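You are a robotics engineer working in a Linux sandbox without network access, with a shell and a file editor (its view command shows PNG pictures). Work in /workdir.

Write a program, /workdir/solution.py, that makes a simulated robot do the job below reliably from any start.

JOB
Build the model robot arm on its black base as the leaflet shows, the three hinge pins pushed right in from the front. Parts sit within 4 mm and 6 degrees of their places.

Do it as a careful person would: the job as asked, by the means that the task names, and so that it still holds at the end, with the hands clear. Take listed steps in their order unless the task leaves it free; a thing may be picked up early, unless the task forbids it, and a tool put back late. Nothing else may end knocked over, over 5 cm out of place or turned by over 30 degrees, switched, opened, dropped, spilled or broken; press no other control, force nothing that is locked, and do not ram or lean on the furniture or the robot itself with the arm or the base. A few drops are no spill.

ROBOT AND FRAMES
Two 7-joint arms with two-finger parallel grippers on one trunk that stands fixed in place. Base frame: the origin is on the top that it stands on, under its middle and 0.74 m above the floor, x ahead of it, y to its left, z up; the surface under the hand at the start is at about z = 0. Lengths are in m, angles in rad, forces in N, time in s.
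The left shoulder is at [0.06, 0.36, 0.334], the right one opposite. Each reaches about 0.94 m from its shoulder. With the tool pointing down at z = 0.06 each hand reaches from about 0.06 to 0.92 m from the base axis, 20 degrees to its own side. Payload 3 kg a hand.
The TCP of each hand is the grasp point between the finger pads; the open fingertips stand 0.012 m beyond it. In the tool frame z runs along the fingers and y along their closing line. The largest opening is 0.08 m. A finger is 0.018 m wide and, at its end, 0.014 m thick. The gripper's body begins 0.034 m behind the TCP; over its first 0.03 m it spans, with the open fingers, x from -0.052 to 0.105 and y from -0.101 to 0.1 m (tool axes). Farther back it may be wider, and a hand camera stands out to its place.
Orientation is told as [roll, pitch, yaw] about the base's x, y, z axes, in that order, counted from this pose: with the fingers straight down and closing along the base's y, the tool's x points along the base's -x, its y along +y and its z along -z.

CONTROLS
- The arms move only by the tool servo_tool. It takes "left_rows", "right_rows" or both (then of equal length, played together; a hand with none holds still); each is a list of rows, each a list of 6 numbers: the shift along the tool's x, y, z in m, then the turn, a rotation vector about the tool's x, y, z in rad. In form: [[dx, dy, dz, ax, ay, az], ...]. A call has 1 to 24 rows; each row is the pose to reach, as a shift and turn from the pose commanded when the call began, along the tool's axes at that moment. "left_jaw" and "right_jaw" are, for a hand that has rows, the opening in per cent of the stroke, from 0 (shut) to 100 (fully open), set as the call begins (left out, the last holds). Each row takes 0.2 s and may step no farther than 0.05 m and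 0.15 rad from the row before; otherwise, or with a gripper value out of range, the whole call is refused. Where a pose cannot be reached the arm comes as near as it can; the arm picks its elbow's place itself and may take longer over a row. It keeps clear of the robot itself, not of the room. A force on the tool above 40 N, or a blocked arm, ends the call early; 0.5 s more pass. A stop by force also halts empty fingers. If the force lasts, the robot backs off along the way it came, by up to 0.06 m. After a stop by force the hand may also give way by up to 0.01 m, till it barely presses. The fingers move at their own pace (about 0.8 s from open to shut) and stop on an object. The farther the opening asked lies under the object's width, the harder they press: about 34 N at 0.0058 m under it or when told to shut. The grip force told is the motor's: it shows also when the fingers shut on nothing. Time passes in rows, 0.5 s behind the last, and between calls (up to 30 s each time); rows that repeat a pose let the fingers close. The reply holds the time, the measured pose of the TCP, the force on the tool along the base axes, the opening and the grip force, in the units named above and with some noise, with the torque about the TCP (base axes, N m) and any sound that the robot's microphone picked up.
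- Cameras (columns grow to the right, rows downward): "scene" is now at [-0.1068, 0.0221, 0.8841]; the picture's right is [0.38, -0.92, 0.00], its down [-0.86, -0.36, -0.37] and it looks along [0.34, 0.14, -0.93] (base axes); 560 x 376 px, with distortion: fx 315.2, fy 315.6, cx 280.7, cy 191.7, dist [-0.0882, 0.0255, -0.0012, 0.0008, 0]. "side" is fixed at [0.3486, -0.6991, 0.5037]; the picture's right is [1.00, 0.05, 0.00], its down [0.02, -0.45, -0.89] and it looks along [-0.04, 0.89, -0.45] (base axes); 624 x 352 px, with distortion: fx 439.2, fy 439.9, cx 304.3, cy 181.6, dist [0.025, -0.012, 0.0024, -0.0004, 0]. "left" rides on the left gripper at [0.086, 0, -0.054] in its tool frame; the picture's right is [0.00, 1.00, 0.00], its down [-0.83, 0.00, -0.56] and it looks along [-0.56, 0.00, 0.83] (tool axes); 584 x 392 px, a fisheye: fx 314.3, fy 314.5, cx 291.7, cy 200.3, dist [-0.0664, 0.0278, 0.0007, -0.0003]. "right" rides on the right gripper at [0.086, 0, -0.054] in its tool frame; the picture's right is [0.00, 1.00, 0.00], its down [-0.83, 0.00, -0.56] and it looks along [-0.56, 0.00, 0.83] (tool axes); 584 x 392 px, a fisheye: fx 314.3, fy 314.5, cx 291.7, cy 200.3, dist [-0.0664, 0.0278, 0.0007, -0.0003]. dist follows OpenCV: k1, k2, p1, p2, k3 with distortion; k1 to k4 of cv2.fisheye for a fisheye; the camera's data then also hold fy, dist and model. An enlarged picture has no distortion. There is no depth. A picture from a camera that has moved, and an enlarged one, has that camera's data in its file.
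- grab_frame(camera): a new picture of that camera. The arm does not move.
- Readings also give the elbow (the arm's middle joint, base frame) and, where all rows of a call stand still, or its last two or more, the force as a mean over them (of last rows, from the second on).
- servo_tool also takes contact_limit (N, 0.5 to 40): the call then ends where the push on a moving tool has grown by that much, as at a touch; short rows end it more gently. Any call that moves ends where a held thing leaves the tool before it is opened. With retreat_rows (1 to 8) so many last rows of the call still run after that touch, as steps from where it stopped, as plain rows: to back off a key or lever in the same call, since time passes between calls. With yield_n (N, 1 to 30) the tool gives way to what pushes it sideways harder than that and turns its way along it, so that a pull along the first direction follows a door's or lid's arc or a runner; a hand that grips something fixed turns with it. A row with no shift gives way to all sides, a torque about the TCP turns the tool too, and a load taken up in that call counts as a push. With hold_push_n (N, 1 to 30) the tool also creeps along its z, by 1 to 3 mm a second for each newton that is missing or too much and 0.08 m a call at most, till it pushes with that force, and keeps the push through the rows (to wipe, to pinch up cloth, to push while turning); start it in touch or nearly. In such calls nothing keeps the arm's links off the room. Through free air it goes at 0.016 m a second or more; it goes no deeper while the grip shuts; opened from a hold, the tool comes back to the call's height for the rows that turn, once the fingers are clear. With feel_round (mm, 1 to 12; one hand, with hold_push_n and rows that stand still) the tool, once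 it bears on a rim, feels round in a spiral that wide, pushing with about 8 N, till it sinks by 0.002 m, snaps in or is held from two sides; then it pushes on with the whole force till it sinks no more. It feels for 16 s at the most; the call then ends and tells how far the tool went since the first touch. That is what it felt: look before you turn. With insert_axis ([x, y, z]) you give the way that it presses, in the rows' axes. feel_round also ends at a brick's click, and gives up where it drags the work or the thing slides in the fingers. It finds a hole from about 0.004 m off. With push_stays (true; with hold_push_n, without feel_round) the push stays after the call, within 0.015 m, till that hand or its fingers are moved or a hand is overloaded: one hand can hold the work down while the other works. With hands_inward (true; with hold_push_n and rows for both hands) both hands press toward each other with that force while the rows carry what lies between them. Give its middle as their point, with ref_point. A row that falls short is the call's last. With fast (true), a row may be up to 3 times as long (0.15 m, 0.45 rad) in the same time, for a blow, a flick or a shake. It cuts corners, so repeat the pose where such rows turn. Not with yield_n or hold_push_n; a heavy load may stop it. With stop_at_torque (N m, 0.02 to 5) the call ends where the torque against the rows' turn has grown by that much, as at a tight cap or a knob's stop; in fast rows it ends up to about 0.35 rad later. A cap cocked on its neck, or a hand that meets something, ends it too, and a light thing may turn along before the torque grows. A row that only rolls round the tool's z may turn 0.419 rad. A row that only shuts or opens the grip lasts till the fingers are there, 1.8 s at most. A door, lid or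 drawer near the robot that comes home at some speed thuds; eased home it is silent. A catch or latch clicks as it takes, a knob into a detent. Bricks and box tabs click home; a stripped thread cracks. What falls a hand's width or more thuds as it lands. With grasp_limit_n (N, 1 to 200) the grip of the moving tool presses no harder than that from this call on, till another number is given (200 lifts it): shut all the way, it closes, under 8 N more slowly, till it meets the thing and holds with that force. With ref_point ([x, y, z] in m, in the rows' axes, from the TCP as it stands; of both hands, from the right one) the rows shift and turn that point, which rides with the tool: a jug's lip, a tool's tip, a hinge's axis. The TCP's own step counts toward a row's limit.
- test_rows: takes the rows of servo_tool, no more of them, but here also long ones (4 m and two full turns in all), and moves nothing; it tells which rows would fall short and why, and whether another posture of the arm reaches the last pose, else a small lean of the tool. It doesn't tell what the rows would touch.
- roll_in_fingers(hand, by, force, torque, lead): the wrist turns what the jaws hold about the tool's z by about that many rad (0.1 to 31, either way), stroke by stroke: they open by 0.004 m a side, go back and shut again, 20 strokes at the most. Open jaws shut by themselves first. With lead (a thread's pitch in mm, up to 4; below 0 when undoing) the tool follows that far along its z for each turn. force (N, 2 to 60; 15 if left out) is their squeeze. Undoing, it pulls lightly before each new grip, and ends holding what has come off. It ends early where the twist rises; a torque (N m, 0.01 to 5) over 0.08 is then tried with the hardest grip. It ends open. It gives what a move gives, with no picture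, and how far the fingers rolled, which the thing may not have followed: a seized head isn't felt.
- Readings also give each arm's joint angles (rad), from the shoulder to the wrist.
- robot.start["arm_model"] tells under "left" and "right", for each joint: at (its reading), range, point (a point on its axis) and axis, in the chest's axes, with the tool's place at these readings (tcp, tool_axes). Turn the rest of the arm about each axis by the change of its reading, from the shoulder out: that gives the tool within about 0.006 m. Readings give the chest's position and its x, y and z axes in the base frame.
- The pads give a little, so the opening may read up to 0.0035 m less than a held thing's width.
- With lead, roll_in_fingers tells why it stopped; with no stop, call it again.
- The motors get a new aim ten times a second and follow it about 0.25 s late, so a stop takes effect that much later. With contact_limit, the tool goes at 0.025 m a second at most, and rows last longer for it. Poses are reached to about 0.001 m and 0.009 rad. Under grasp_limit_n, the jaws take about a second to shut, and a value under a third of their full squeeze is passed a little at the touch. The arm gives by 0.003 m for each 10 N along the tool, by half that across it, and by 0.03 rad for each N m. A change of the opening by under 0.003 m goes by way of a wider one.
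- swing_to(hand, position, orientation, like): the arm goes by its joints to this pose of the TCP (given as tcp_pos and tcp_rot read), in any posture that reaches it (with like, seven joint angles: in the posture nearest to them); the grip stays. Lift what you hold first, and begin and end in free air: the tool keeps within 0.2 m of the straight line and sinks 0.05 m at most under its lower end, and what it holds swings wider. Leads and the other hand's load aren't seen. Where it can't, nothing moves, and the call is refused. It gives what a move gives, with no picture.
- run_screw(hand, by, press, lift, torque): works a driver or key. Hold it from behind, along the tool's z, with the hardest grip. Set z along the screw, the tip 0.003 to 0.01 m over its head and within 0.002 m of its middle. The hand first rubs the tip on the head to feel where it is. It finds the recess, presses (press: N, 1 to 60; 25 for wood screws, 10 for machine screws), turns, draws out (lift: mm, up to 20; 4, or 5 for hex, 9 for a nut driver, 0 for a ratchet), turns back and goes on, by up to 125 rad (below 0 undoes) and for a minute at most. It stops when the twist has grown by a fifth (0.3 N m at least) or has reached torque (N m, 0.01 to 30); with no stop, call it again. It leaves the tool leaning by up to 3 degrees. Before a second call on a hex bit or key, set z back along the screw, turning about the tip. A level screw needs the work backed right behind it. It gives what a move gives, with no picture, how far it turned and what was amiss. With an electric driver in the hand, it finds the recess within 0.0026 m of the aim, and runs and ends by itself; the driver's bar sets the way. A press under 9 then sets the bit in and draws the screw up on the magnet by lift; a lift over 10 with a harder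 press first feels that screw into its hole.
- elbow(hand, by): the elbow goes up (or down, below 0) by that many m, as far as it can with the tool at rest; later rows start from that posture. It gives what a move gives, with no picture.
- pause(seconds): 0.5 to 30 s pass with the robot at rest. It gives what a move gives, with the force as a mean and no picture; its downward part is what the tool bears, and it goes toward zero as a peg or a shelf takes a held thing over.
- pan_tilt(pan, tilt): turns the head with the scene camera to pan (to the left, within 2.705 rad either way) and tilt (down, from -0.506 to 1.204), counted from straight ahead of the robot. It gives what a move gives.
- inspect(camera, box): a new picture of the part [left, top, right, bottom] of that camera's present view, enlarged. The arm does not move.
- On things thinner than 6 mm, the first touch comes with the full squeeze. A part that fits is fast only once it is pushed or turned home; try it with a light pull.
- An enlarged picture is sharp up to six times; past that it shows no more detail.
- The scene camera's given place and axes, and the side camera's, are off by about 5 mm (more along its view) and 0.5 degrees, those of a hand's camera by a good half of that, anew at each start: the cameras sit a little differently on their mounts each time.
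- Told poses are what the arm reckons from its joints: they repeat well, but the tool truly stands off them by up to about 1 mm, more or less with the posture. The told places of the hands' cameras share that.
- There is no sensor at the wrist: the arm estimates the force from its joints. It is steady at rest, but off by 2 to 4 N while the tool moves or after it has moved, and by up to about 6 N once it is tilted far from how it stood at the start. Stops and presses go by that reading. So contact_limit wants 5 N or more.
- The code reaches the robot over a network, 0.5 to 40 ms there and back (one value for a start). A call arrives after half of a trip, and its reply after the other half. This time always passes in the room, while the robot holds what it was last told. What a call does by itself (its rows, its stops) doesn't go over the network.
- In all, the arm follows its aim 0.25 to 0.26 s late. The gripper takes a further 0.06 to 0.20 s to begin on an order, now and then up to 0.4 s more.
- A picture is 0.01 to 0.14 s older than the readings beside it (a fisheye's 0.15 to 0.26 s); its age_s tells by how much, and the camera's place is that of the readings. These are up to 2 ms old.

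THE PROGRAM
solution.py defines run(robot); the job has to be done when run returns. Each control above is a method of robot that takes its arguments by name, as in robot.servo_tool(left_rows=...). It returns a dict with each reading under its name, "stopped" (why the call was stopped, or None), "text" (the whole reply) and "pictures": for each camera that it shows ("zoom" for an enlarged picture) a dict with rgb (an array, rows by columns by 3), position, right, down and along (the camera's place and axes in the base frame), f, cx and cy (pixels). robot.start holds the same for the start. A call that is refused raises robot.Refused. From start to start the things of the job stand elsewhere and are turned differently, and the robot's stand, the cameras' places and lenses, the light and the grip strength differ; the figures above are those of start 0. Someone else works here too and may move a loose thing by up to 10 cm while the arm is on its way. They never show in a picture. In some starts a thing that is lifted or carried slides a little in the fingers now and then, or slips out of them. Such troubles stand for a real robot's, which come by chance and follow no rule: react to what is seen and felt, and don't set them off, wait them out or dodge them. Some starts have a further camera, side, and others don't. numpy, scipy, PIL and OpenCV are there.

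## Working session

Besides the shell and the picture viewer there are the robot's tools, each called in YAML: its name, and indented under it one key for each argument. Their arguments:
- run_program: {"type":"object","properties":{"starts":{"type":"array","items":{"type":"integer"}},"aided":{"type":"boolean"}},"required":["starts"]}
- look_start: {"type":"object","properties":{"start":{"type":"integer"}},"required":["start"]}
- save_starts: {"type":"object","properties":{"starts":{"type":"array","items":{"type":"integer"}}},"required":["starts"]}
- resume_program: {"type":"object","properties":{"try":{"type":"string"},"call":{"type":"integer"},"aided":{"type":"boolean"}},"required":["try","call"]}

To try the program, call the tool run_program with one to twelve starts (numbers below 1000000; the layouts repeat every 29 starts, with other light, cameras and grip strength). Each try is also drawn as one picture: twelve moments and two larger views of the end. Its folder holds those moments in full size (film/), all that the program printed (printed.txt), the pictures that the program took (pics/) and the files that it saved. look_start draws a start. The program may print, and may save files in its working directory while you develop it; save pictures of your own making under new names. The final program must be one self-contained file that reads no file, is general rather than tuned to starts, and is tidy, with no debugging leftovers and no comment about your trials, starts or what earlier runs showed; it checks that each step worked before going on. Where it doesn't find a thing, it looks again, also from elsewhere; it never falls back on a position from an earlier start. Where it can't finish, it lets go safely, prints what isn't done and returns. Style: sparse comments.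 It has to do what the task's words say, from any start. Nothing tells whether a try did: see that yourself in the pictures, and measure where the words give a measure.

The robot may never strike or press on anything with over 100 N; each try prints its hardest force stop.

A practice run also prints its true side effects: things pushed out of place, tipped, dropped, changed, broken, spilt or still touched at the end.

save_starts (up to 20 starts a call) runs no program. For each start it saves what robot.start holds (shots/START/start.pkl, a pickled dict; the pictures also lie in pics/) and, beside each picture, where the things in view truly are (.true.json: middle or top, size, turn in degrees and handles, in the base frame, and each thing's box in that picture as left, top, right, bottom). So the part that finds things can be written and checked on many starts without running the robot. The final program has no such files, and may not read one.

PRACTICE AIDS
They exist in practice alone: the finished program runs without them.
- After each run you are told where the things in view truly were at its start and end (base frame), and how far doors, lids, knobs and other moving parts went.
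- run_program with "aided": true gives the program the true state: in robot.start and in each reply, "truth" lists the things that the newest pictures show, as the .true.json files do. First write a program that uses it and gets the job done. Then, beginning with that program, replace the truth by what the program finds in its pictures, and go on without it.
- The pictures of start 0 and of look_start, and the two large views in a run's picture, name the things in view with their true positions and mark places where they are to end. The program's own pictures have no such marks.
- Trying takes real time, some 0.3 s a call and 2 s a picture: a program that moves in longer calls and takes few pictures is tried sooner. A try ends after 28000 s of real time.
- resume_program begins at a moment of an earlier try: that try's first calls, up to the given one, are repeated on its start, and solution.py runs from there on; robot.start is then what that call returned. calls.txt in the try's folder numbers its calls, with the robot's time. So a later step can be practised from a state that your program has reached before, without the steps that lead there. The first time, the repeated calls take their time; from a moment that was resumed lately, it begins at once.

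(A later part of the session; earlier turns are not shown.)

```bash
cd /workdir && grep -v "kept" runs/038_start63/log.txt | awk '/STEP forearm/{f=1} f' | cut -c1-230
```

```text
140/19.7 STEP forearm | forearm right fit [ 0.14  0.11 -0.98] [-0.14  0.05 -0.99] skew 0.000 [0.4  0.19 0.2 ]
140/19.7 play right 1 {'right_jaw': 62.5} err [ 0.72  0.17  0.06  1.42 -2.47 -1.17] F [ 0.1  -1.01 -1.72] M [0.17, -0.27, -0.34] w 0.050  
140/19.8 swing left t 823.700 dq [-0.02  0.    0.01 -0.    0.   -0.   -0.  ] err [-0.07  0.79 -0.36  0.16 -0.37  3.  ] 
141/19.8 swing right t 826.000 dq [-0.02  0.    0.02  0.   -0.   -0.01  0.  ] err [-0.18  0.64  0.13 -0.71  0.35 -3.19] 
141/19.9 swing right t 828.700 dq [ 0.01  0.   -0.01 -0.    0.    0.   -0.  ] err [ 0.01  0.66 -0.23  0.56  1.19  1.47] 
141/19.9 swing right t 830.500 dq [ 0.02 -0.02 -0.03 -0.    0.02 -0.02 -0.02] err [ 0.34  0.22 -0.47 -4.58  3.47  0.85] 
141/19.9 swing right t 832.200 dq [ 0.01 -0.02 -0.01  0.    0.01 -0.01 -0.01] err [-0.26  0.21  0.22 -0.43 -4.09  5.08] 
141/19.9   spot 1.000 193 [-0.52 -0.51 -0.06  3.27 -2.79 -4.77] wrong [ 0.6 -0.1 -0.2]
141/20.0 play right 5 {} err [ 0.09  0.34 -0.33 -0.68  2.72 -0.27] F [-2.   0.5 -2. ] M [0.04, -0.35, -0.05] w 0.050  
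141/20.0   spot 0.970 203 [ 0.07 -0.21  0.33  0.99 -0.82 -0.26] wrong [ 0.6  0.1 -0.5]
141/20.0 play right 2 {} err [ 0.38  0.5  -0.15 -1.68  3.54  0.  ] F [-1.8 -0.2 -0.4] M [0.07, -0.28, -0.02] w 0.050  
141/20.1 play right 13 {'contact_limit': 10} err [-0.13 -0.06 -0.38 -1.68  3.54  0.  ] F [-0.3 -0.3 -0.8] M [0.22, -0.13, -0.14] w 0.050  
141/20.1 play right 1 {'right_jaw': 0.0} err [-0.13 -0.16 -0.28 -0.36  2.03  0.  ] F [-0.49 -0.34 -0.76] M [0.27, -0.11, -0.07] w 0.031  
141/20.1 play right 8 {} err [ 0.46 -0.52  0.22 -0.36  2.03  2.  ] F [-1.1  0.2 -2.7] M [0.0, -0.22, -0.12] w 0.031  
142/20.2 swing right t 847.700 dq [-0.05  0.    0.05 -0.   -0.01  0.    0.  ] err [ 0.02  0.07 -0.25 -3.01 -1.25  4.84] 
142/20.3 swing right t 848.900 dq [ 0.02 -0.   -0.03 -0.    0.   -0.   -0.01] err [ 0.63  0.4  -0.4  -1.44 -1.11  6.42] 
142/20.3 swing right t 850.600 dq [ 0.02 -0.01 -0.03  0.    0.01 -0.   -0.01] err [ 0.04 -0.2   0.29 -0.39  0.03  1.47] 
142/20.3 swing right t 851.800 dq [ 0.03 -0.01 -0.04 -0.    0.02  0.   -0.02] err [ 0.41  0.04  0.17 -0.85  1.5   0.7 ] 
142/20.3 swing right t 852.800 dq [ 0.02 -0.01 -0.03 -0.    0.02 -0.   -0.01] err [ 0.25  0.35 -0.08 -1.46 -1.17  3.75] 
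142/20.4     starts [(0.94, 106), (0.96, 106)] 5
142/20.4   align [(0.96, 178)] held [-0.11  0.17 -0.33  9.34 -8.31 -0.09] host [] wrong [ 0.6 -0.4 -0.3]
142/20.4 play right 9 {'contact_limit': 10} err [ 0.27  0.44 -0.13 -4.74 -3.54  4.11] F [ 0.6  0.  -1.8] M [0.11, 0.09, -0.11] w 0.031  
142/20.5   align [(0.93, 167), (0.75, 17)] held [-0.41  0.13 -0.01  2.48  8.31  2.21] host [  0.88   1.86   0.02  -9.45   5.71 -22.44] wrong [ 0.5  0.7 -0.4]
143/20.5   vantage left 2.367
143/20.6 swing left t 860.500 dq [ 0.02 -0.   -0.02 -0.    0.01  0.01 -0.01] err [-0.11  0.24 -0.22 -0.76 -1.61  3.34] 
143/20.6 play left 1 {'left_jaw': 100.0} err [-0.01  0.34 -0.12  2.01 -0.59  2.27] F [-6.49  1.07  0.37] M [0.3, 0.02, 0.08] w 0.080  
143/20.6   align [(0.94, 306), (0.9, 316)] held [-0.41  0.06 -0.11  2.72 10.02  2.67] host [-0.03  1.25  0.36  8.06 10.6   7.85] wrong [-0.4  0.1 -0.2]
144/20.6   vantage left 1.967
150/20.7 no route left [-0.906, 0.574, 0.333, 2.456, 0.909, 1.82, -0.541] [-0.144, -0.411, 1.595, 2.724, -0.769, 1.364, 0.47] [0.337, 0.585, 0.693, 1.716, -0.251, 1.002, 1.426]
150/20.7   vantage left 2.169
153/21.0 swing left t 873.500 dq [-0.01  0.    0.01  0.    0.    0.   -0.  ] err [-0.34  0.6   0.3   1.49  0.17  1.69] 
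153/21.0 swing left t 875.900 dq [-0.  0.  0.  0. -0. -0.  0.] err [-0.26 -0.46 -0.41  3.15 -3.78  0.75] 
153/21.1 swing left t 878.300 dq [ 0.03  0.   -0.01  0.   -0.01 -0.    0.01] err [ 0.18  0.29  0.23 -0.54 -1.08 -2.42] 
153/21.1 swing left t 880.200 dq [-0.1   0.01  0.09 -0.    0.01 -0.01 -0.01] err [ 0.18  0.16 -0.15  3.28  1.79  1.74] 
153/21.2 swing left t 881.900 dq [-0.01 -0.    0.01 -0.    0.    0.    0.  ] err [-0.2   0.12 -0.29 -3.79 -0.06  3.31] 
153/21.2 play left 1 {'left_jaw': 100.0} err [-0.4   0.02 -0.19 -4.1   0.63 -0.74] F [-0.07  1.21  0.25] M [-0.08, 0.09, 0.49] w 0.080  
153/21.2   align [(0.95, 413), (0.91, 568)] held [-0.34  0.08 -0.06 -0.91  7.24  1.83] host [0.12 1.32 0.25 3.99 8.12 6.06] wrong [-0.2 -0.9 -0.3]
153/21.2   doubt 0.522
153/21.2 play right 2 {} err [ 0.21 -0.06 -0.35 -0.38 -1.57  1.6 ] F [-0.8 -1.5 -1.6] M [0.35, -0.24, 0.04] w 0.031  
153/21.3 play right 7 {'contact_limit': 5} err [ 0.48 -0.19 -0.36 -0.38 -1.57  1.6 ] F [-0.4 -0.7 -0.3] M [0.43, -0.06, 0.05] w 0.031  
153/21.4   align [(0.95, 103), (0.93, 314)] held [ 0.13  0.2   0.43 -3.27 -9.13  3.71] host [ 0.81 -0.27 -0.68 -9.28 -4.44 -9.73] wrong [ 0.6 -0.4 -0.7]
153/21.4   short 15.366 given -0.731 push -0.186 wrong [ 0.6 -0.4 -0.7]
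153/21.5 play right 7 {'contact_limit': 5} err [ 0.43  0.32  0.02 -0.38 -1.57  1.6 ] F [ 1.3 -0.9 -2. ] M [0.11, 0.21, -0.15] w 0.031  
153/21.6   align [(0.84, 18), (0.91, 375)] held [ 0.09  0.02 -0.14 -0.14  7.03  2.38] host [-1.81  0.73  0.36  2.12 -4.34  7.49] wrong [-0.   0.3 -0.5]
154/21.6   short 0.081 given 1.995 push -1.585 wrong [-0.   0.3 -0.5]
154/21.7 play right 1 {'right_jaw': 62.5} err [ 0.53  0.22 -0.18 -0.38 -1.57  2.6 ] F [ 1.1  -1.19 -1.49] M [0.19, 0.23, -0.1] w 0.050  
154/21.7 play right 8 {} err [ 0.5  -0.33  0.17 -0.38 -1.57  2.6 ] F [-0.2  0.8 -1.9] M [-0.05, -0.07, 0.09] w 0.050  
154/21.7 play right 1 {'right_jaw': 100.0} err [ 0.3   0.57  0.27 -0.38 -1.57  2.6 ] F [ 0.17  0.35 -1.61] M [-0.11, 0.0, 0.11] w 0.080  
154/21.8     starts [(0.87, 196), (0.87, 196)] 2
154/21.8     starts [(0.89, 190), (0.89, 190)] 2
154/21.8   check forearm [(0.93, 303), (0.89, 371)] doubt 0.852 rel [-0.54  0.34 -0.55  4.47 11.18 -1.03] wrong [ 0.3 -0.4 -0.7]
154/21.8   plan wrist housing 12.000 0.995 1
154/21.8 STEP wrist housing | wrist housing left fit [-0.03  0.18 -0.98] [-0.17  0.07 -0.98] skew 0.000 [0.46 0.17 0.2 ]
154/21.8 play left 1 {'left_jaw': 72.50000000000001} err [-0.4   0.12 -0.19 -4.1   0.63 -0.74] F [-0.62  1.15  0.03] M [-0.13, 0.05, 0.56] w 0.058  
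154/21.8 swing right t 896.500 dq [ 0.  0. -0. -0.  0.  0. -0.] err [-0.13  0.73  0.17  2.04  3.33  2.  ] 
154/21.8 swing right t 899.100 dq [-0.05  0.    0.02 -0.    0.03  0.   -0.02] err [ 0.2  -0.44  0.24 -1.87 -3.69  2.17] 
154/21.9 swing left t 901.700 dq [ 0.01 -0.   -0.    0.   -0.   -0.    0.  ] err [-0.37 -0.07 -0.06 -0.93 -1.06  0.05] 
154/21.9 swing left t 904.000 dq [-0.02 -0.    0.02  0.   -0.01 -0.    0.  ] err [-0.07  0.68 -0.01 -1.15  2.75 -0.66] 
154/21.9   spot 0.993 287 [-0.01  0.47 -0.18 -4.73 -0.31 -0.55] wrong [0.3 0.4 0.2]
154/22.0 play left 5 {} err [-0.06 -0.3   0.19 -3.   -0.74  1.36] F [-5.2 -0.2 -0.7] M [0.05, -0.49, -0.03] w 0.058  
154/22.0   spot 0.983 336 [ 0.26 -0.27  0.03  0.79 -1.37  0.06] wrong [0.  0.7 0.2]
154/22.0 play left 2 {} err [-0.24 -0.09  0.45 -3.79  0.63  1.3 ] F [-4.5 -0.9 -1. ] M [-0.02, -0.29, -0.08] w 0.058  
154/22.1 play left 13 {'contact_limit': 10} err [-0.34  0.02  0.16 -3.79  0.63  1.3 ] F [-4.3  0.3  0.4] M [0.0, -0.37, -0.09] w 0.058  
154/22.1 play left 1 {'left_jaw': 0.0} err [-0.34 -0.08  0.36 -3.79  0.63  1.3 ] F [-4.56  0.46  0.31] M [-0.04, -0.38, -0.13] w 0.040  
154/22.1 play left 8 {} err [-0.21  0.31 -0.34  1.05  2.23  1.48] F [-2.4  1.  -0.4] M [-0.11, -0.29, -0.15] w 0.040  
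154/22.2 swing left t 917.900 dq [-0.16  0.    0.16 -0.    0.01  0.   -0.  ] err [-0.5  -0.84 -0.25 -0.31  3.14 -0.01] 
155/22.3     starts [(0.95, 187), (0.96, 185)] 10
155/22.3   align [(0.97, 301)] held [ 0.16  0.07 -0.12 -2.5  13.81  0.68] host [] wrong [-0.   0.3 -0.5]
155/22.4 play left 9 {'contact_limit': 10} err [-0.03  0.25 -0.58  2.41 -2.23 -1.36] F [-2.8 -1.7 -1. ] M [0.28, -0.31, -0.16] w 0.040  
155/22.5   align [(0.87, 227), (0.96, 108)] held [-0.06  0.07 -0.47  2.61 -4.11 -2.51] host [ 0.8   0.11 -0.97  4.25 11.38  4.47] wrong [-0.1 -0.8 -0.3]
156/22.5   vantage right 2.257
156/22.6 swing right t 927.100 dq [ 0.04  0.   -0.03 -0.   -0.    0.   -0.  ] err [-0.52 -0.19  0.72 -3.02 -4.46  4.24] 
156/22.6 swing right t 928.900 dq [-0.01  0.    0.01  0.   -0.    0.    0.  ] err [-0.41 -0.6   0.45  2.83  3.48  1.66] 
156/22.7 play right 1 {'right_jaw': 100.0} err [-0.41 -0.5   0.35 -0.75  0.98  4.1 ] F [-1.61 -0.02 -0.85] M [0.25, 0.03, -0.18] w 0.080  
156/22.7   align [(0.9, 403), (0.91, 289)] held [-0.34  0.11 -0.12  1.23 -6.77 -4.36] host [  0.91  -0.14  -0.34 -16.07  12.39   5.03] wrong [-0.3 -1.   0.8]
156/22.7   doubt 0.580
156/22.7 play left 2 {} err [ 0.33 -0.06 -0.45  3.03 -3.69 -2.77] F [-2.5 -0.8 -1.4] M [-0.03, -0.06, -0.29] w 0.040  
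156/22.8 play left 7 {'contact_limit': 5} err [ 0.4  -0.09 -0.29  3.03 -3.69 -2.77] F [-3.2 -1.5 -2.1] M [0.24, -0.2, -0.07] w 0.040  
156/22.9   align [(0.93, 385), (0.91, 229)] held [ 0.98 -0.07  0.33 -1.07 -5.26 -1.18] host [-0.51  0.3  -0.16  8.94 -2.93 -3.47] wrong [-0.5 -0.6 -0. ]
156/22.9   short 17.546 given 0.581 push 2.624 wrong [-0.5 -0.6 -0. ]
156/23.0 play left 8 {'contact_limit': 5} err [ 0.2  -0.29  0.04  3.03 -3.69 -2.77] F [-2.7 -1.1 -0.3] M [0.05, -0.4, -0.35] w 0.040  
156/23.1   align [(0.94, 327), (0.99, 135)] held [-0.07  0.11 -0.28 -4.35  0.84  0.97] host [ 0.32  0.02  0.55 -7.2  -0.11  1.25] wrong [ 1.8 -0.8 -0.2]
156/23.1   short -1.835 given -0.290 push 2.133 wrong [ 1.8 -0.8 -0.2]
156/23.2 play left 1 {'left_jaw': 72.50000000000001} err [ 0.21 -0.19 -0.16  3.03 -3.69 -2.77] F [-3.13 -0.84 -0.45] M [0.04, -0.38, -0.33] w 0.058  
156/23.2 play left 8 {} err [ 0.3   0.05  0.28  3.03 -3.69 -0.77] F [-3.4 -3.1  0. ] M [0.2, -0.32, -0.29] w 0.058  
156/23.2 play left 1 {'left_jaw': 100.0} err [-0.19  0.06  0.08  3.03 -3.69 -0.77] F [-2.89 -2.86  0.24] M [0.13, -0.32, -0.2] w 0.080  
157/23.3     starts [(0.97, 278), (0.97, 278)] 1
157/23.3     starts [(0.97, 281), (0.97, 281)] 0
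157/23.3   check wrist housing [(0.97, 448), (1.0, 136)] doubt 0.938 rel [ 0.81 -0.07 -0.28  3.45  4.63  2.1 ] wrong [-1.6  1.1 -0.4]
157/23.3   plan wrist pin 12.000 1.387 1
157/23.3 STEP wrist pin | hinge pin left fit [ 0.25  0.09 -0.97] [-0.15  0.33 -0.93] skew 0.000 [0.44 0.18 0.2 ]
157/23.3 play left 1 {'left_jaw': 45.00000000000001} err [-0.19  0.06 -0.02  3.03 -3.69 -2.77] F [-2.72 -2.51  0.38] M [0.15, -0.29, -0.19] w 0.036  
157/23.3 swing right t 945.700 dq [-0.11  0.    0.11 -0.   -0.    0.    0.01] err [-1.21  0.5   1.01 -4.56  2.12  0.38] 
157/23.4 swing right t 947.300 dq [ 0.02  0.   -0.03 -0.    0.01  0.01 -0.01] err [-0.55 -1.8  -0.17  7.    4.59 -0.  ] 
157/23.4 swing left t 949.300 dq [-0.01  0.    0.01 -0.   -0.01  0.    0.01] err [-0.13 -0.62 -0.03  1.39 -5.16 -2.56] 
157/23.4 swing left t 951.800 dq [-0.01 -0.01  0.01  0.   -0.02 -0.01  0.02] err [ 0.12 -0.14 -0.08 -2.06  0.06  1.49] 
157/23.5   spot 0.970 182 [  0.5    0.71  -0.18   0.73  -2.08 -12.16] wrong [-0.2 -0.3 -0.1]
157/23.5 play left 5 {} err [ 0.3   0.23 -0.07 -0.64  1.83  3.18] F [-3.6 -0.1  0.1] M [0.09, -0.22, 0.18] w 0.036  
157/23.5   spot 0.971 158 [ 0.74 -0.   -0.34  0.66 -1.96 -0.32] wrong [-0.9 -0.3  0.2]
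157/23.5 play left 2 {} err [-0.03  0.16  0.46  0.29 -0.95  0.49] F [-3.2 -0.2 -1.3] M [0.07, -0.38, 0.16] w 0.036  
157/23.6 play left 13 {'contact_limit': 10} err [-0.42 -0.15 -0.14  0.29 -0.95  0.49] F [-1.4  1.8  0.2] M [-0.02, -0.08, 0.0] w 0.036  
157/23.6 play left 1 {'left_jaw': 0.0} err [-0.42 -0.15 -0.14  0.29 -0.95  0.49] F [-1.31  1.79  0.08] M [-0.01, -0.07, 0.0] w 0.017  
157/23.7 play left 9 {} err [-1.    0.46 -0.54  1.8   0.6  -0.98] F [-1.3  0.  -1.3] M [0.12, -0.05, -0.2] w 0.017  
157/23.7 swing left t 965.200 dq [-0.01 -0.01  0.01 -0.   -0.01 -0.    0.  ] err [ 0.54  0.1   0.14 -3.24  2.25 -2.84] 
158/23.8     starts [(0.95, 82), (0.95, 82)] 0
158/23.8   align [(0.95, 98)] held [-0.32  0.06 -0.22 -0.54  9.54 -1.7 ] host [] wrong [ 0.1 -0.6  0.3]
158/23.8 play left 8 {'contact_limit': 10} err [-0.17 -0.13  0.23 -3.19 -0.68  0.56] F [-1.6 -0.5 -0.7] M [-0.08, -0.13, -0.25] w 0.017  
158/23.9   align [(0.93, 99), (0.87, 33)] held [-0.3   0.1  -0.35  0.4   0.95  1.14] host [ 1.42  0.85 -0.5  -0.68  2.5  10.34] wrong [-0.8  1.2  0.9]
159/23.9   vantage right 3.005
159/23.9 swing right t 972.100 dq [ 0.02 -0.01 -0.03  0.01  0.01 -0.01 -0.  ] err [-0.9   0.13 -0.23  1.14 -2.49  2.81] 
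159/24.0 swing right t 974.500 dq [ 0.02 -0.   -0.02  0.    0.01  0.   -0.01] err [-0.62 -0.29  0.47  2.02  1.13  0.11] 
159/24.0 swing right t 978.400 dq [-0.01  0.01  0.01  0.   -0.01 -0.01  0.  ] err [ 0.24  0.38  0.01  1.28 -1.48 -1.97] 
159/24.1 play right 1 {'right_jaw': 100.0} err [ 0.04  0.38  0.01  1.28 -1.48 -1.97] F [-1.41 -1.04 -0.68] M [0.33, -0.21, -0.35] w 0.080  
160/24.1     starts [(0.6, 173), (0.61, 168)] 4
160/24.1   align [(0.89, 179), (0.69, 276)] held [-0.4   0.08 -0.25  0.47  1.49  1.47] host [ 1.26  0.58 -0.52 -1.1   5.24 15.37] wrong [-1.   0.8 -0. ]
161/24.1   vantage right 2.431
161/24.2 play right 1 {'right_jaw': 100.0} err [ 0.04  0.48  0.01  1.28 -1.48 -1.97] F [-1.62 -1.24 -0.85] M [0.39, -0.15, -0.32] w 0.080  
163/24.3     starts [(0.63, 318), (0.64, 303)] 4
163/24.3   align [(0.89, 261), (0.66, 518)] held [-0.41  0.06 -0.21  0.57  1.53  1.84] host [ 1.27  0.53 -0.53 -1.43  5.65 15.08] wrong [-1.   0.8  1. ]
163/24.3   doubt 0.683
163/24.3 play left 2 {} err [-0.02  0.3  -0.31  2.21 -0.96 -0.94] F [-3.2 -0.6 -1. ] M [0.1, -0.26, -0.2] w 0.017  
163/24.4 play left 7 {'contact_limit': 5} err [-0.06  0.06 -0.19  2.21 -0.96 -0.94] F [-2.3 -1.2 -1.9] M [0.11, -0.2, -0.29] w 0.017  
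163/24.5     starts [(0.63, 163), (0.66, 164)] 15
163/24.5   align [(0.91, 96), (0.69, 275)] held [ 0.29  0.04 -0.28 -0.85  1.46 -2.99] host [ 0.48 -0.64  0.03  5.13  9.78 -6.57] wrong [ 0.3  0.3 -0.8]
163/24.5   short 28.677 given -0.323 push -1.701 wrong [ 0.3  0.3 -0.8]
163/24.7 play left 7 {'contact_limit': 5} err [-0.4  -0.28 -0.08  2.21 -0.96 -1.94] F [-1.8 -1.9  0.3] M [0.1, -0.24, -0.25] w 0.017  
164/24.8     starts [(0.66, 122), (0.67, 127)] 9
164/24.8   align [(0.96, 87), (0.67, 219)] held [-0.12 -0.01  0.27  0.41 -5.45  1.52] host [ 0.08  1.07  0.18  2.89 -4.56 11.46] wrong [ 0.2  0.1 -0.7]
164/24.8   short 12.405 given 0.809 push -2.546 wrong [ 0.2  0.1 -0.7]
164/25.0 play left 6 {'contact_limit': 5} err [-0.46 -0.28 -0.05  2.21 -0.96 -0.94] F [-2.4 -1.  -0.7] M [-0.01, -0.29, -0.12] w 0.017  
166/25.1     starts [(0.88, 60), (0.9, 75)] 2
166/25.1     starts [(0.67, 112), (0.67, 112)] 0
166/25.1   align [(0.79, 70), (0.65, 190)] held [  3.3   -0.07  -3.19   0.85 111.43   2.53] host [ 0.32  1.38 -0.08 -1.04 -1.16  9.77] wrong [1.8 4.3 1.2]
166/25.1   short 4.167 given 1.216 push -1.640 wrong [1.8 4.3 1.2]
166/25.3 play left 3 {'contact_limit': 5} err [ 0.26 -0.76  0.12  0.36 -0.2   1.06] F [-2.5 -3.3 -1. ] M [-0.04, -0.04, -0.1] w 0.017  
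167/25.5     starts [(0.66, 98), (0.7, 99)] 16
167/25.5   align [(0.88, 72), (0.65, 168)] held [ 1.58  0.05 -1.26  0.23 24.    0.28] host [  1.29   4.51   0.61 -19.24   2.53  16.58] wrong [1.3 4.6 1.6]
167/25.5   short 4.921 given 4.354 push -3.758 wrong [1.3 4.6 1.6]
< truncated lines 139-562 >
...': 5} err [ 0.38 -0.08  0.43  0.68 -1.25  2.79] F [-1.6  1.6 -2. ] M [-0.09, -0.27, -0.22] w 0.013  
227/46.7   short -1.590 given 0.000 push 2.139 wrong [-1.  -0.4  0.6]
227/46.7 play left 1 {'left_jaw': 40.0} err [ 0.38 -0.18  0.33  0.68 -1.25  2.79] F [-2.16  1.66 -2.88] M [-0.1, -0.22, -0.25] w 0.032  
227/46.7 play left 8 {} err [ 0.23  0.44  0.32  0.68 -1.25  2.79] F [-3.3  0.8 -0.1] M [-0.14, -0.15, -0.01] w 0.032  
227/46.7 play left 1 {'left_jaw': 100.0} err [ 0.23  0.34  0.12  0.68 -1.25  2.79] F [-3.38  0.68 -0.02] M [-0.1, -0.17, 0.02] w 0.080  
228/46.8     starts [(0.8, 87), (0.83, 88)] 3
228/46.8     starts [(0.79, 88), (0.8, 100)] 3
228/46.8   check stylus [(0.9, 151), (0.89, 319)] doubt 1.489 rel [ 0.04 -0.2  -0.78 -3.63 -1.01  0.  ] wrong [-0.5 -0.1 -0.2]
230/46.8   vantage left 3.138
230/46.9 swing left t 1510.600 dq [ 0.12  0.   -0.12 -0.   -0.    0.    0.01] err [ 0.2  -0.16  0.42 -0.17  4.18  3.01] 
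230/46.9 swing left t 1512.000 dq [-0.03  0.    0.03 -0.   -0.   -0.   -0.  ] err [ 0.07  0.21  0.25 -2.04 -2.59 -0.6 ] 
230/46.9 play left 1 {'left_jaw': 100.0} err [ 0.07  0.11  0.15 -0.15 -0.5  -2.92] F [-4.4  -0.27  2.57] M [0.55, -0.13, -0.23] w 0.080  
231/47.0     starts [(0.81, 126), (0.81, 126)] 2
232/47.0     starts [(0.81, 126), (0.81, 126)] 2
232/47.0   check stylus [(0.92, 217), (0.89, 405)] doubt 0.971 rel [ 0.29 -0.32 -0.78 -4.67 -4.86  0.  ] wrong [-0.5 -0.  -0.2]
232/47.0 REVIEW
232/47.0   check shoulder pin [(0.88, 11), (0.86, 273)] doubt 2.052 rel [ -2.17   0.23   0.31  -0.55  -0.   -16.3 ] wrong [ 1.8 -0.1 -0.6]
234/47.1   vantage right 2.978
234/47.1 swing right t 1518.800 dq [ 0. -0.  0.  0.  0. -0.  0.] err [ 0.32 -0.16  0.01 -1.96 -0.96 -0.11] 
234/47.1 swing right t 1521.200 dq [-0.03  0.    0.03 -0.   -0.01 -0.02  0.  ] err [ 0.21 -0.13  0.07 -3.37 -1.97  1.58] 
234/47.2 swing right t 1523.600 dq [-0.  0.  0. -0.  0.  0. -0.] err [ 0.01 -0.11 -0.11  3.71  0.96 -2.47] 
234/47.2 play right 1 {'right_jaw': 100.0} err [-0.19 -0.51 -0.21  4.55 -0.85 -0.47] F [-2.54 -1.72 -1.7 ] M [0.33, -0.18, -0.35] w 0.080  
235/47.2     starts [(0.83, 91), (0.83, 91)] 0
235/47.2     starts [(0.84, 93), (0.84, 94)] 3
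235/47.2   check shoulder pin [(0.84, 114), (0.87, 554)] doubt 0.909 rel [ 0.49  0.01 -0.3   5.06 -0.   -8.84] wrong [-0.8  1.   0.2]
236/47.3     starts [(0.81, 79), (0.8, 83)] 1
236/47.3     starts [(0.84, 94), (0.84, 94)] 1
236/47.3   check elbow pin [(0.85, 116), (0.88, 402)] doubt 1.049 rel [ 0.12 -0.03 -0.71 -2.56 -0.   -3.48] wrong [-0.6  0.2  0.5]
239/47.3   vantage left 2.614
239/47.4 swing left t 1530.700 dq [-0.02 -0.    0.02  0.    0.   -0.01 -0.  ] err [ 0.12 -0.6   0.38 -0.14 -4.5   2.68] 
239/47.4 swing left t 1532.400 dq [-0.01  0.    0.01 -0.    0.    0.    0.  ] err [ 0.23  0.   -0.03  2.71 -0.19  1.62] 
239/47.5 swing left t 1534.000 dq [ 0.  0. -0. -0.  0.  0. -0.] err [-0.07  0.13  0.3  -1.17  0.08 -2.37] 
239/47.5 play left 1 {'left_jaw': 100.0} err [-0.07  0.13  0.3  -1.17  0.08 -1.37] F [-3.46 -0.28 -1.03] M [0.05, -0.12, -0.58] w 0.080  
239/47.5     starts [(0.8, 176), (0.8, 176)] 0
240/47.5     starts [(0.8, 176), (0.8, 176)] 1
240/47.5   check elbow pin [(0.82, 216), (0.91, 631)] doubt 0.763 rel [ 0.08 -0.05 -0.68 -2.14 -0.   -0.4 ] wrong [-0.6  0.3  0.4]
240/47.6     starts [(0.84, 120), (0.87, 152)] 3
241/47.6     starts [(0.87, 153), (0.87, 153)] 2
241/47.6   check base motor [(0.87, 179), (0.92, 336)] doubt 1.622 rel [ 0.48 -0.16 -0.24 11.31 -4.52  0.  ] wrong [0.6 0.5 0.1]
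243/47.6   vantage left 1.988
243/47.7 swing left t 1541.000 dq [-0.  0.  0. -0.  0.  0. -0.] err [ 0.21  0.22  0.21 -3.17  1.16 -1.31] 
243/47.7 swing left t 1542.700 dq [ 0.16  0.   -0.16 -0.    0.    0.    0.  ] err [ 0.24  0.03  0.19 -3.15  2.78  2.28] 
243/47.7 swing left t 1544.300 dq [ 0.01  0.   -0.01 -0.    0.    0.   -0.01] err [-0.37  0.58 -0.19 -1.39 -4.59 -0.23] 
243/47.8 swing left t 1545.900 dq [ 0.01  0.   -0.01  0.    0.    0.01 -0.  ] err [-0.25  0.2  -0.15  1.11  2.02  1.07] 
243/47.8 play left 1 {'left_jaw': 100.0} err [ 0.25  0.1   0.15  1.66 -2.07 -0.2 ] F [-5.47 -0.23  0.84] M [0.34, -0.15, 0.08] w 0.080  
244/47.8     starts [(0.89, 369), (0.89, 369)] 2
244/47.8     starts [(0.89, 369), (0.89, 369)] 0
244/47.8   check base motor [(0.89, 431), (0.92, 611)] doubt 0.558 rel [ 0.55 -0.26 -0.3   5.55  0.52  0.  ] wrong [0.4 0.5 0.2]
244/47.8     starts [(0.92, 78), (0.92, 78)] 1
244/47.8     starts [(0.96, 75), (0.96, 75)] 1
244/47.8   check shelf motor [(0.95, 82), (0.8, 185)] doubt 1.989 rel [ 2.39 -0.36 -0.13  0.3  -2.29  0.  ] wrong [-2.   1.4  0.2]
246/47.9   vantage left 1.696
246/47.9 swing left t 1552.300 dq [-0.02  0.    0.02 -0.    0.    0.   -0.  ] err [0.07 0.12 0.37 1.41 1.73 3.39] 
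246/47.9 play left 1 {'left_jaw': 100.0} err [-0.13  0.12 -0.13  0.05 -0.04  3.13] F [-6.8   0.01 -0.81] M [0.0, -0.33, -0.08] w 0.080  
247/48.0     starts [(0.93, 289), (0.93, 289)] 2
247/48.0     starts [(0.93, 280), (0.93, 281)] 1
247/48.0   check shelf motor [(0.93, 345), (0.9, 457)] doubt 0.525 rel [ 0.55 -0.01  0.05  5.72  1.49  0.  ] wrong [-0.5  0.5 -0.1]
247/48.0     starts [(0.85, 315), (0.85, 315)] 3
247/48.0     starts [(0.85, 316), (0.85, 316)] 1
247/48.0   check top motor [(0.93, 378), (0.9, 460)] doubt 0.537 rel [-0.09 -0.02 -0.48  8.34  4.58  0.  ] wrong [0.2 0.4 1.3]
248/48.1     starts [(0.85, 117), (0.89, 115)] 2
248/48.1     starts [(0.55, 113), (0.88, 115)] 3
248/48.1   check forearm [(0.86, 195), (0.87, 458)] doubt 0.914 rel [  5.93   1.14  -0.74 -11.75  25.53  27.37] wrong [-0.4 -0.4 -0.5]
251/48.2   vantage left 2.154
251/48.2 swing left t 1560.300 dq [ 0.01  0.01 -0.01 -0.   -0.01  0.    0.01] err [ 0.2  -0.01  0.31  5.33  4.21 -0.44] 
251/48.2 play left 1 {'left_jaw': 100.0} err [ 0.2   0.19  0.31  3.51  5.04 -0.45] F [-2.43 -1.24 -1.2 ] M [0.13, 0.16, -0.27] w 0.080  
252/48.3     starts [(0.77, 208), (0.77, 206)] 4
252/48.3     starts [(0.77, 207), (0.78, 206)] 4
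252/48.3   check forearm [(0.83, 346), (0.89, 686)] doubt 0.718 rel [ 6.54  0.86 -0.93 -3.82 31.65 21.38] wrong [-0.8  0.1 -0.4]
252/48.3 PRESS forearm 6.538 None
252/48.3     starts [(0.75, 149), (0.76, 149)] 1
253/48.3     starts [(0.75, 150), (0.76, 149)] 3
253/48.3   check forearm [(0.66, 294), (0.86, 414)] doubt 0.799 rel [  7.5    0.    -0.02 -27.78 -14.42   4.28] wrong [-1.5  1.3 -1.2]
256/48.4   vantage left 1.875
256/48.4 swing left t 1568.100 dq [-0.04  0.01  0.04 -0.    0.01  0.01 -0.01] err [ 0.28 -0.52  0.12  1.51  0.79 -3.33] 
256/48.4 play left 1 {'left_jaw': 100.0} err [ 0.28 -0.62  0.12  3.48  0.43 -3.32] F [-5.4  -0.83 -0.86] M [0.29, -0.17, -0.17] w 0.080  
256/48.5     starts [(0.81, 223), (0.81, 223)] 4
257/48.5     starts [(0.81, 223), (0.82, 222)] 5
257/48.5   check forearm [(0.84, 377), (0.84, 632)] doubt 0.756 rel [ 7.06  0.81 -0.45 -4.09 27.84 20.48] wrong [-1.3  0.4 -0.8]
257/48.5 PRESS forearm 7.058 None
257/48.5     starts [(0.75, 132), (0.76, 132)] 5
257/48.5     starts [(0.77, 132), (0.79, 137)] 3
257/48.5   check forearm [(0.74, 257), (0.85, 406)] doubt 0.884 rel [  6.73   0.82  -1.01 -30.49   3.63  29.89] wrong [-0.9  0.1 -0.6]
260/48.6   vantage right 2.191
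260/48.6 swing right t 1575.700 dq [-0.01  0.01  0.01 -0.   -0.   -0.   -0.01] err [-0.25 -0.68 -0.47  4.72 -2.14 -0.04] 
260/48.7 swing right t 1578.000 dq [ 0.01 -0.   -0.01  0.    0.    0.    0.  ] err [ 0.49 -0.14 -0.16 -3.2  -0.06 -2.1 ] 
260/48.7 swing right t 1579.400 dq [ 0.02  0.01 -0.02 -0.    0.    0.01 -0.  ] err [ 0.14 -0.12 -0.71  3.42  5.14  2.26] 
260/48.7 swing right t 1580.800 dq [-0.02 -0.    0.02 -0.   -0.01 -0.   -0.  ] err [ 0.18 -0.97 -0.07  2.54  0.01  2.4 ] 
260/48.7 play right 1 {'right_jaw': 100.0} err [ 0.38 -0.67 -0.37  4.92 -0.46  1.37] F [-1.25 -2.18 -0.93] M [0.29, -0.03, -0.37] w 0.080  
261/48.7     starts [(0.74, 226), (0.74, 226)] 4
261/48.8     starts [(0.74, 226), (0.74, 226)] 3
261/48.8   check forearm [(0.8, 382), (0.87, 674)] doubt 0.779 rel [ 6.86  0.73 -1.03 -8.71 33.73 18.45] wrong [-1.1  0.2 -0.5]
261/48.8 PRESS forearm 6.855 None
261/48.8     starts [(0.8, 170), (0.8, 170)] 1
261/48.8     starts [(0.79, 170), (0.8, 169)] 4
262/48.8   check forearm [(0.82, 280), (0.92, 482)] doubt 0.814 rel [  7.26   0.91  -1.16 -12.86  34.7   18.32] wrong [-1.5  0.1 -0.2]
264/48.9   vantage left 2.057
264/48.9 swing left t 1587.700 dq [ 0. -0. -0. -0.  0. -0. -0.] err [ 0.5   0.25 -0.05  1.64 -4.39  0.95] 
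264/48.9 play left 1 {'left_jaw': 100.0} err [ 0.6   0.15 -0.05  3.1  -5.13 -0.53] F [-5.6   1.37 -1.02] M [0.11, -0.08, 0.25] w 0.080  
265/49.0     starts [(0.76, 239), (0.79, 238)] 4
265/49.0     starts [(0.76, 239), (0.79, 238)] 4
265/49.0   check forearm [(0.83, 399), (0.91, 770)] doubt 0.661 rel [ 7.04  0.94 -1.22 -6.41 39.53 16.6 ] wrong [-1.3  0.1 -0. ]
265/49.0 PRESS forearm 7.043 None
266/49.0     starts [(0.78, 165), (0.78, 165)] 1
266/49.0     starts [(0.78, 165), (0.78, 165)] 1
266/49.0   check forearm [(0.79, 275), (0.93, 552)] doubt 0.840 rel [  6.64   0.57  -1.31  19.52  50.37 -11.98] wrong [-0.9  0.2  0. ]
269/49.1   vantage left 1.999
269/49.1 swing left t 1594.700 dq [-0.04  0.01  0.03 -0.    0.01  0.01 -0.01] err [ 0.23 -0.39  0.39 -1.67  0.07  0.22] 
269/49.1 play left 1 {'left_jaw': 100.0} err [ 0.43 -0.29 -0.01 -1.78 -0.56 -1.01] F [-6.13  0.62  0.55] M [0.17, -0.3, -0.3] w 0.080  
269/49.2     starts [(0.77, 240), (0.77, 239)] 1
270/49.2     starts [(0.77, 240), (0.78, 239)] 4
270/49.2   check forearm [(0.81, 405), (0.91, 773)] doubt 0.637 rel [ 6.98  0.9  -1.21 -4.12 45.07 11.65] wrong [-1.3  0.1 -0. ]
270/49.2     starts [(0.32, 111), (0.32, 111)] 0
271/49.3     starts [(0.35, 291), (0.77, 270)] 8
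271/49.3     starts [(0.86, 115), (0.86, 115)] 0
271/49.3   check wrist pin [(0.9, 165), (0.81, 439)] doubt 1.140 rel [ 0.08 -0.01  0.01  8.81  0.    1.4 ] wrong [-0.4 -0.3 -0.5]
273/49.3   vantage left 2.368
273/49.3 swing left t 1602.000 dq [-0.05  0.02  0.04 -0.    0.03  0.02 -0.02] err [-0.13  0.15  0.48 -0.64  0.66 -0.69] 
273/49.4 swing left t 1604.400 dq [-0.    0.    0.    0.    0.01  0.   -0.  ] err [-0.18  0.01  0.18  0.07  1.06  0.61] 
273/49.4 play left 1 {'left_jaw': 100.0} err [-0.08  0.11  0.18  0.07  1.06  1.61] F [-3.98  0.32  0.25] M [0.07, -0.41, 0.11] w 0.080  
273/49.4     starts [(0.88, 142), (0.88, 142)] 0
274/49.4     starts [(0.88, 142), (0.88, 142)] 0
274/49.4   check wrist pin [(0.9, 175), (0.86, 619)] doubt 0.615 rel [ 0.29 -0.04 -0.52 -1.25 -0.   -1.93] wrong [-0.5 -0.3 -0.2]
274/49.5     starts [(0.97, 52), (0.97, 52)] 0
275/49.5     starts [(0.96, 50), (0.96, 50)] 0
275/49.5   check stylus [(0.96, 82), (0.87, 280)] doubt 1.693 rel [ 0.15 -0.54 -0.87 -6.91 -2.03  0.  ] wrong [-0.4  0.1 -0.2]
276/49.5   vantage right 2.996
276/49.6 swing right t 1610.900 dq [ 0.    0.   -0.01  0.   -0.    0.01 -0.  ] err [ 0.44 -0.36 -0.41  1.72 -3.32 -0.49] 
276/49.6 play right 1 {'right_jaw': 100.0} err [ 0.54 -0.16 -0.21  0.43 -2.91  1.99] F [-2.59 -0.82 -1.99] M [0.36, -0.11, -0.49] w 0.080  
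277/49.6     starts [(0.89, 87), (0.89, 87)] 1
278/49.6     starts [(0.89, 87), (0.89, 87)] 1
278/49.6   check stylus [(0.94, 154), (0.89, 473)] doubt 0.923 rel [ 0.31 -0.64 -0.75 -8.63 -4.69  0.  ] wrong [-0.5  0.1 -0.3]
278/49.6 REVIEW
278/49.7     starts [(0.92, 93), (0.92, 93)] 1
278/49.7     starts [(0.91, 93), (0.91, 93)] 2
278/49.7   check shoulder pin [(0.91, 112), (0.86, 268)] doubt 2.203 rel [  0.15   0.22  -0.44  21.31  -0.   -10.78] wrong [-0.4  0.5  0.7]
280/49.7   vantage left 3.309
280/49.8 swing left t 1618.000 dq [-0.05 -0.05  0.05  0.   -0.02 -0.05  0.02] err [-0.   -0.04 -0.14  0.03  4.29  0.42] 
280/49.8 play left 1 {'left_jaw': 100.0} err [-0.   -0.04 -0.04  0.1   1.94  2.3 ] F [-8.83  1.06 -2.24] M [-0.09, -0.15, 0.21] w 0.080  
280/49.8     starts [(0.9, 82), (0.86, 97)] 3
281/49.8     starts [(0.9, 82), (0.9, 82)] 2
281/49.8   check shoulder pin [(0.9, 106), (0.87, 519)] doubt 0.952 rel [ 0.06  0.53 -0.76 21.43 -0.   -9.22] wrong [-0.5  0.2  1. ]
281/49.9     starts [(0.79, 85), (0.78, 98)] 3
281/49.9     starts [(0.82, 96), (0.82, 96)] 0
281/49.9   check elbow pin [(0.82, 106), (0.92, 484)] doubt 1.462 rel [-0.09  0.27 -0.47  1.51  0.    5.99] wrong [-0.7 -0.   0.4]
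284/49.9   vantage left 2.985
284/50.0 swing left t 1625.300 dq [-0.02  0.    0.02  0.    0.01  0.   -0.  ] err [-0.11  0.07 -0.4   0.05 -0.04  2.13] 
284/50.0 play left 1 {'left_jaw': 100.0} err [ 0.09 -0.03 -0.3  -1.75 -0.92  1.13] F [-1.82 -1.1   0.1 ] M [0.18, -0.28, -0.58] w 0.080  
284/50.0     starts [(0.83, 110), (0.83, 108)] 2
285/50.0     starts [(0.82, 108), (0.83, 108)] 1
285/50.0   check elbow pin [(0.84, 135), (0.93, 766)] doubt 0.851 rel [ 0.07 -0.09 -0.56 -1.54  0.    4.83] wrong [-0.6  0.5  0.3]
285/50.1     starts [(0.85, 100), (0.85, 138)] 1
285/50.1     starts [(0.85, 111), (0.82, 136)] 1
285/50.1   check forearm [(0.83, 187), (0.92, 504)] doubt 0.863 rel [ 5.93  0.93 -1.    1.79 29.15 21.65] wrong [-0.3 -0.2 -0.3]
287/50.1   vantage left 2.194
287/50.2 swing left t 1630.800 dq [-0.04  0.    0.03  0.    0.01  0.   -0.  ] err [-0.17 -0.24  0.19  5.   -2.43  1.76] 
287/50.2 play left 1 {'left_jaw': 100.0} err [-0.27 -0.14  0.19  3.03 -2.07  2.76] F [-3.83 -0.57 -0.32] M [0.1, -0.18, -0.15] w 0.080  
288/50.2     starts [(0.86, 156), (0.88, 151)] 1
288/50.2     starts [(0.86, 156), (0.88, 151)] 1
288/50.2   check forearm [(0.85, 278), (0.92, 719)] doubt 0.726 rel [ 5.91  0.94 -1.   -3.12 30.46 23.33] wrong [-0.3 -0.2 -0.3]
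289/50.3     starts [(0.92, 138), (0.92, 138)] 3
289/50.3     starts [(0.92, 140), (0.93, 140)] 2
289/50.3   check wrist pin [(0.94, 171), (0.91, 453)] doubt 1.146 rel [ 0.21  0.11  0.02 11.12  0.    1.16] wrong [-0.6 -0.4 -0.4]
291/50.3   vantage left 2.322
291/50.4 swing left t 1637.400 dq [-0.03  0.02  0.03 -0.    0.02  0.01 -0.02] err [ 0.1   0.03 -0.42 -0.28 -0.18 -0.75] 
291/50.4 swing left t 1639.800 dq [ 0.01 -0.02 -0.01  0.   -0.02 -0.01  0.02] err [-0.47  0.09  0.16  2.31 -1.72 -1.89] 
291/50.4 play left 1 {'left_jaw': 100.0} err [-0.37  0.19  0.26  2.97  0.65  0.71] F [-4.8   0.35  0.06] M [0.1, -0.28, 0.02] w 0.080  
291/50.5     starts [(0.9, 148), (0.9, 145)] 3
292/50.5     starts [(0.9, 148), (0.9, 151)] 2
292/50.5   check wrist pin [(0.95, 182), (0.92, 645)] doubt 0.609 rel [ 0.39  0.04 -0.48  0.39 -0.   -2.52] wrong [-0.6 -0.4 -0.2]
292/50.5 play left 1 {'left_jaw': 100.0} err [-0.37  0.19  0.26  2.97  0.65  0.71] F [-4.87  0.36  0.08] M [0.1, -0.3, 0.03] w 0.080  
292/50.5 play right 1 {'right_jaw': 100.0} err [ 0.44 -0.16 -0.21  0.43 -2.91  1.99] F [-1.81 -0.82 -1.32] M [0.18, -0.02, -0.45] w 0.080  
292/50.6 swing left t 1647.900 dq [ 0.01  0.   -0.    0.   -0.   -0.    0.  ] err [ 0.34 -0.4   0.34  4.   -3.41 -1.99] 
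292/50.6 swing right t 1650.300 dq [ 0.1  -0.   -0.1   0.   -0.01 -0.01  0.01] err [-0.16 -0.46  0.53 -3.19 -1.81 -3.01] 
292/50.6 swing right t 1652.900 dq [ 0.  0. -0.  0.  0. -0. -0.] err [ 0.14 -0.2   0.14  4.   -1.4   3.01] 
292/50.6 END rss 475 began 08:32
```

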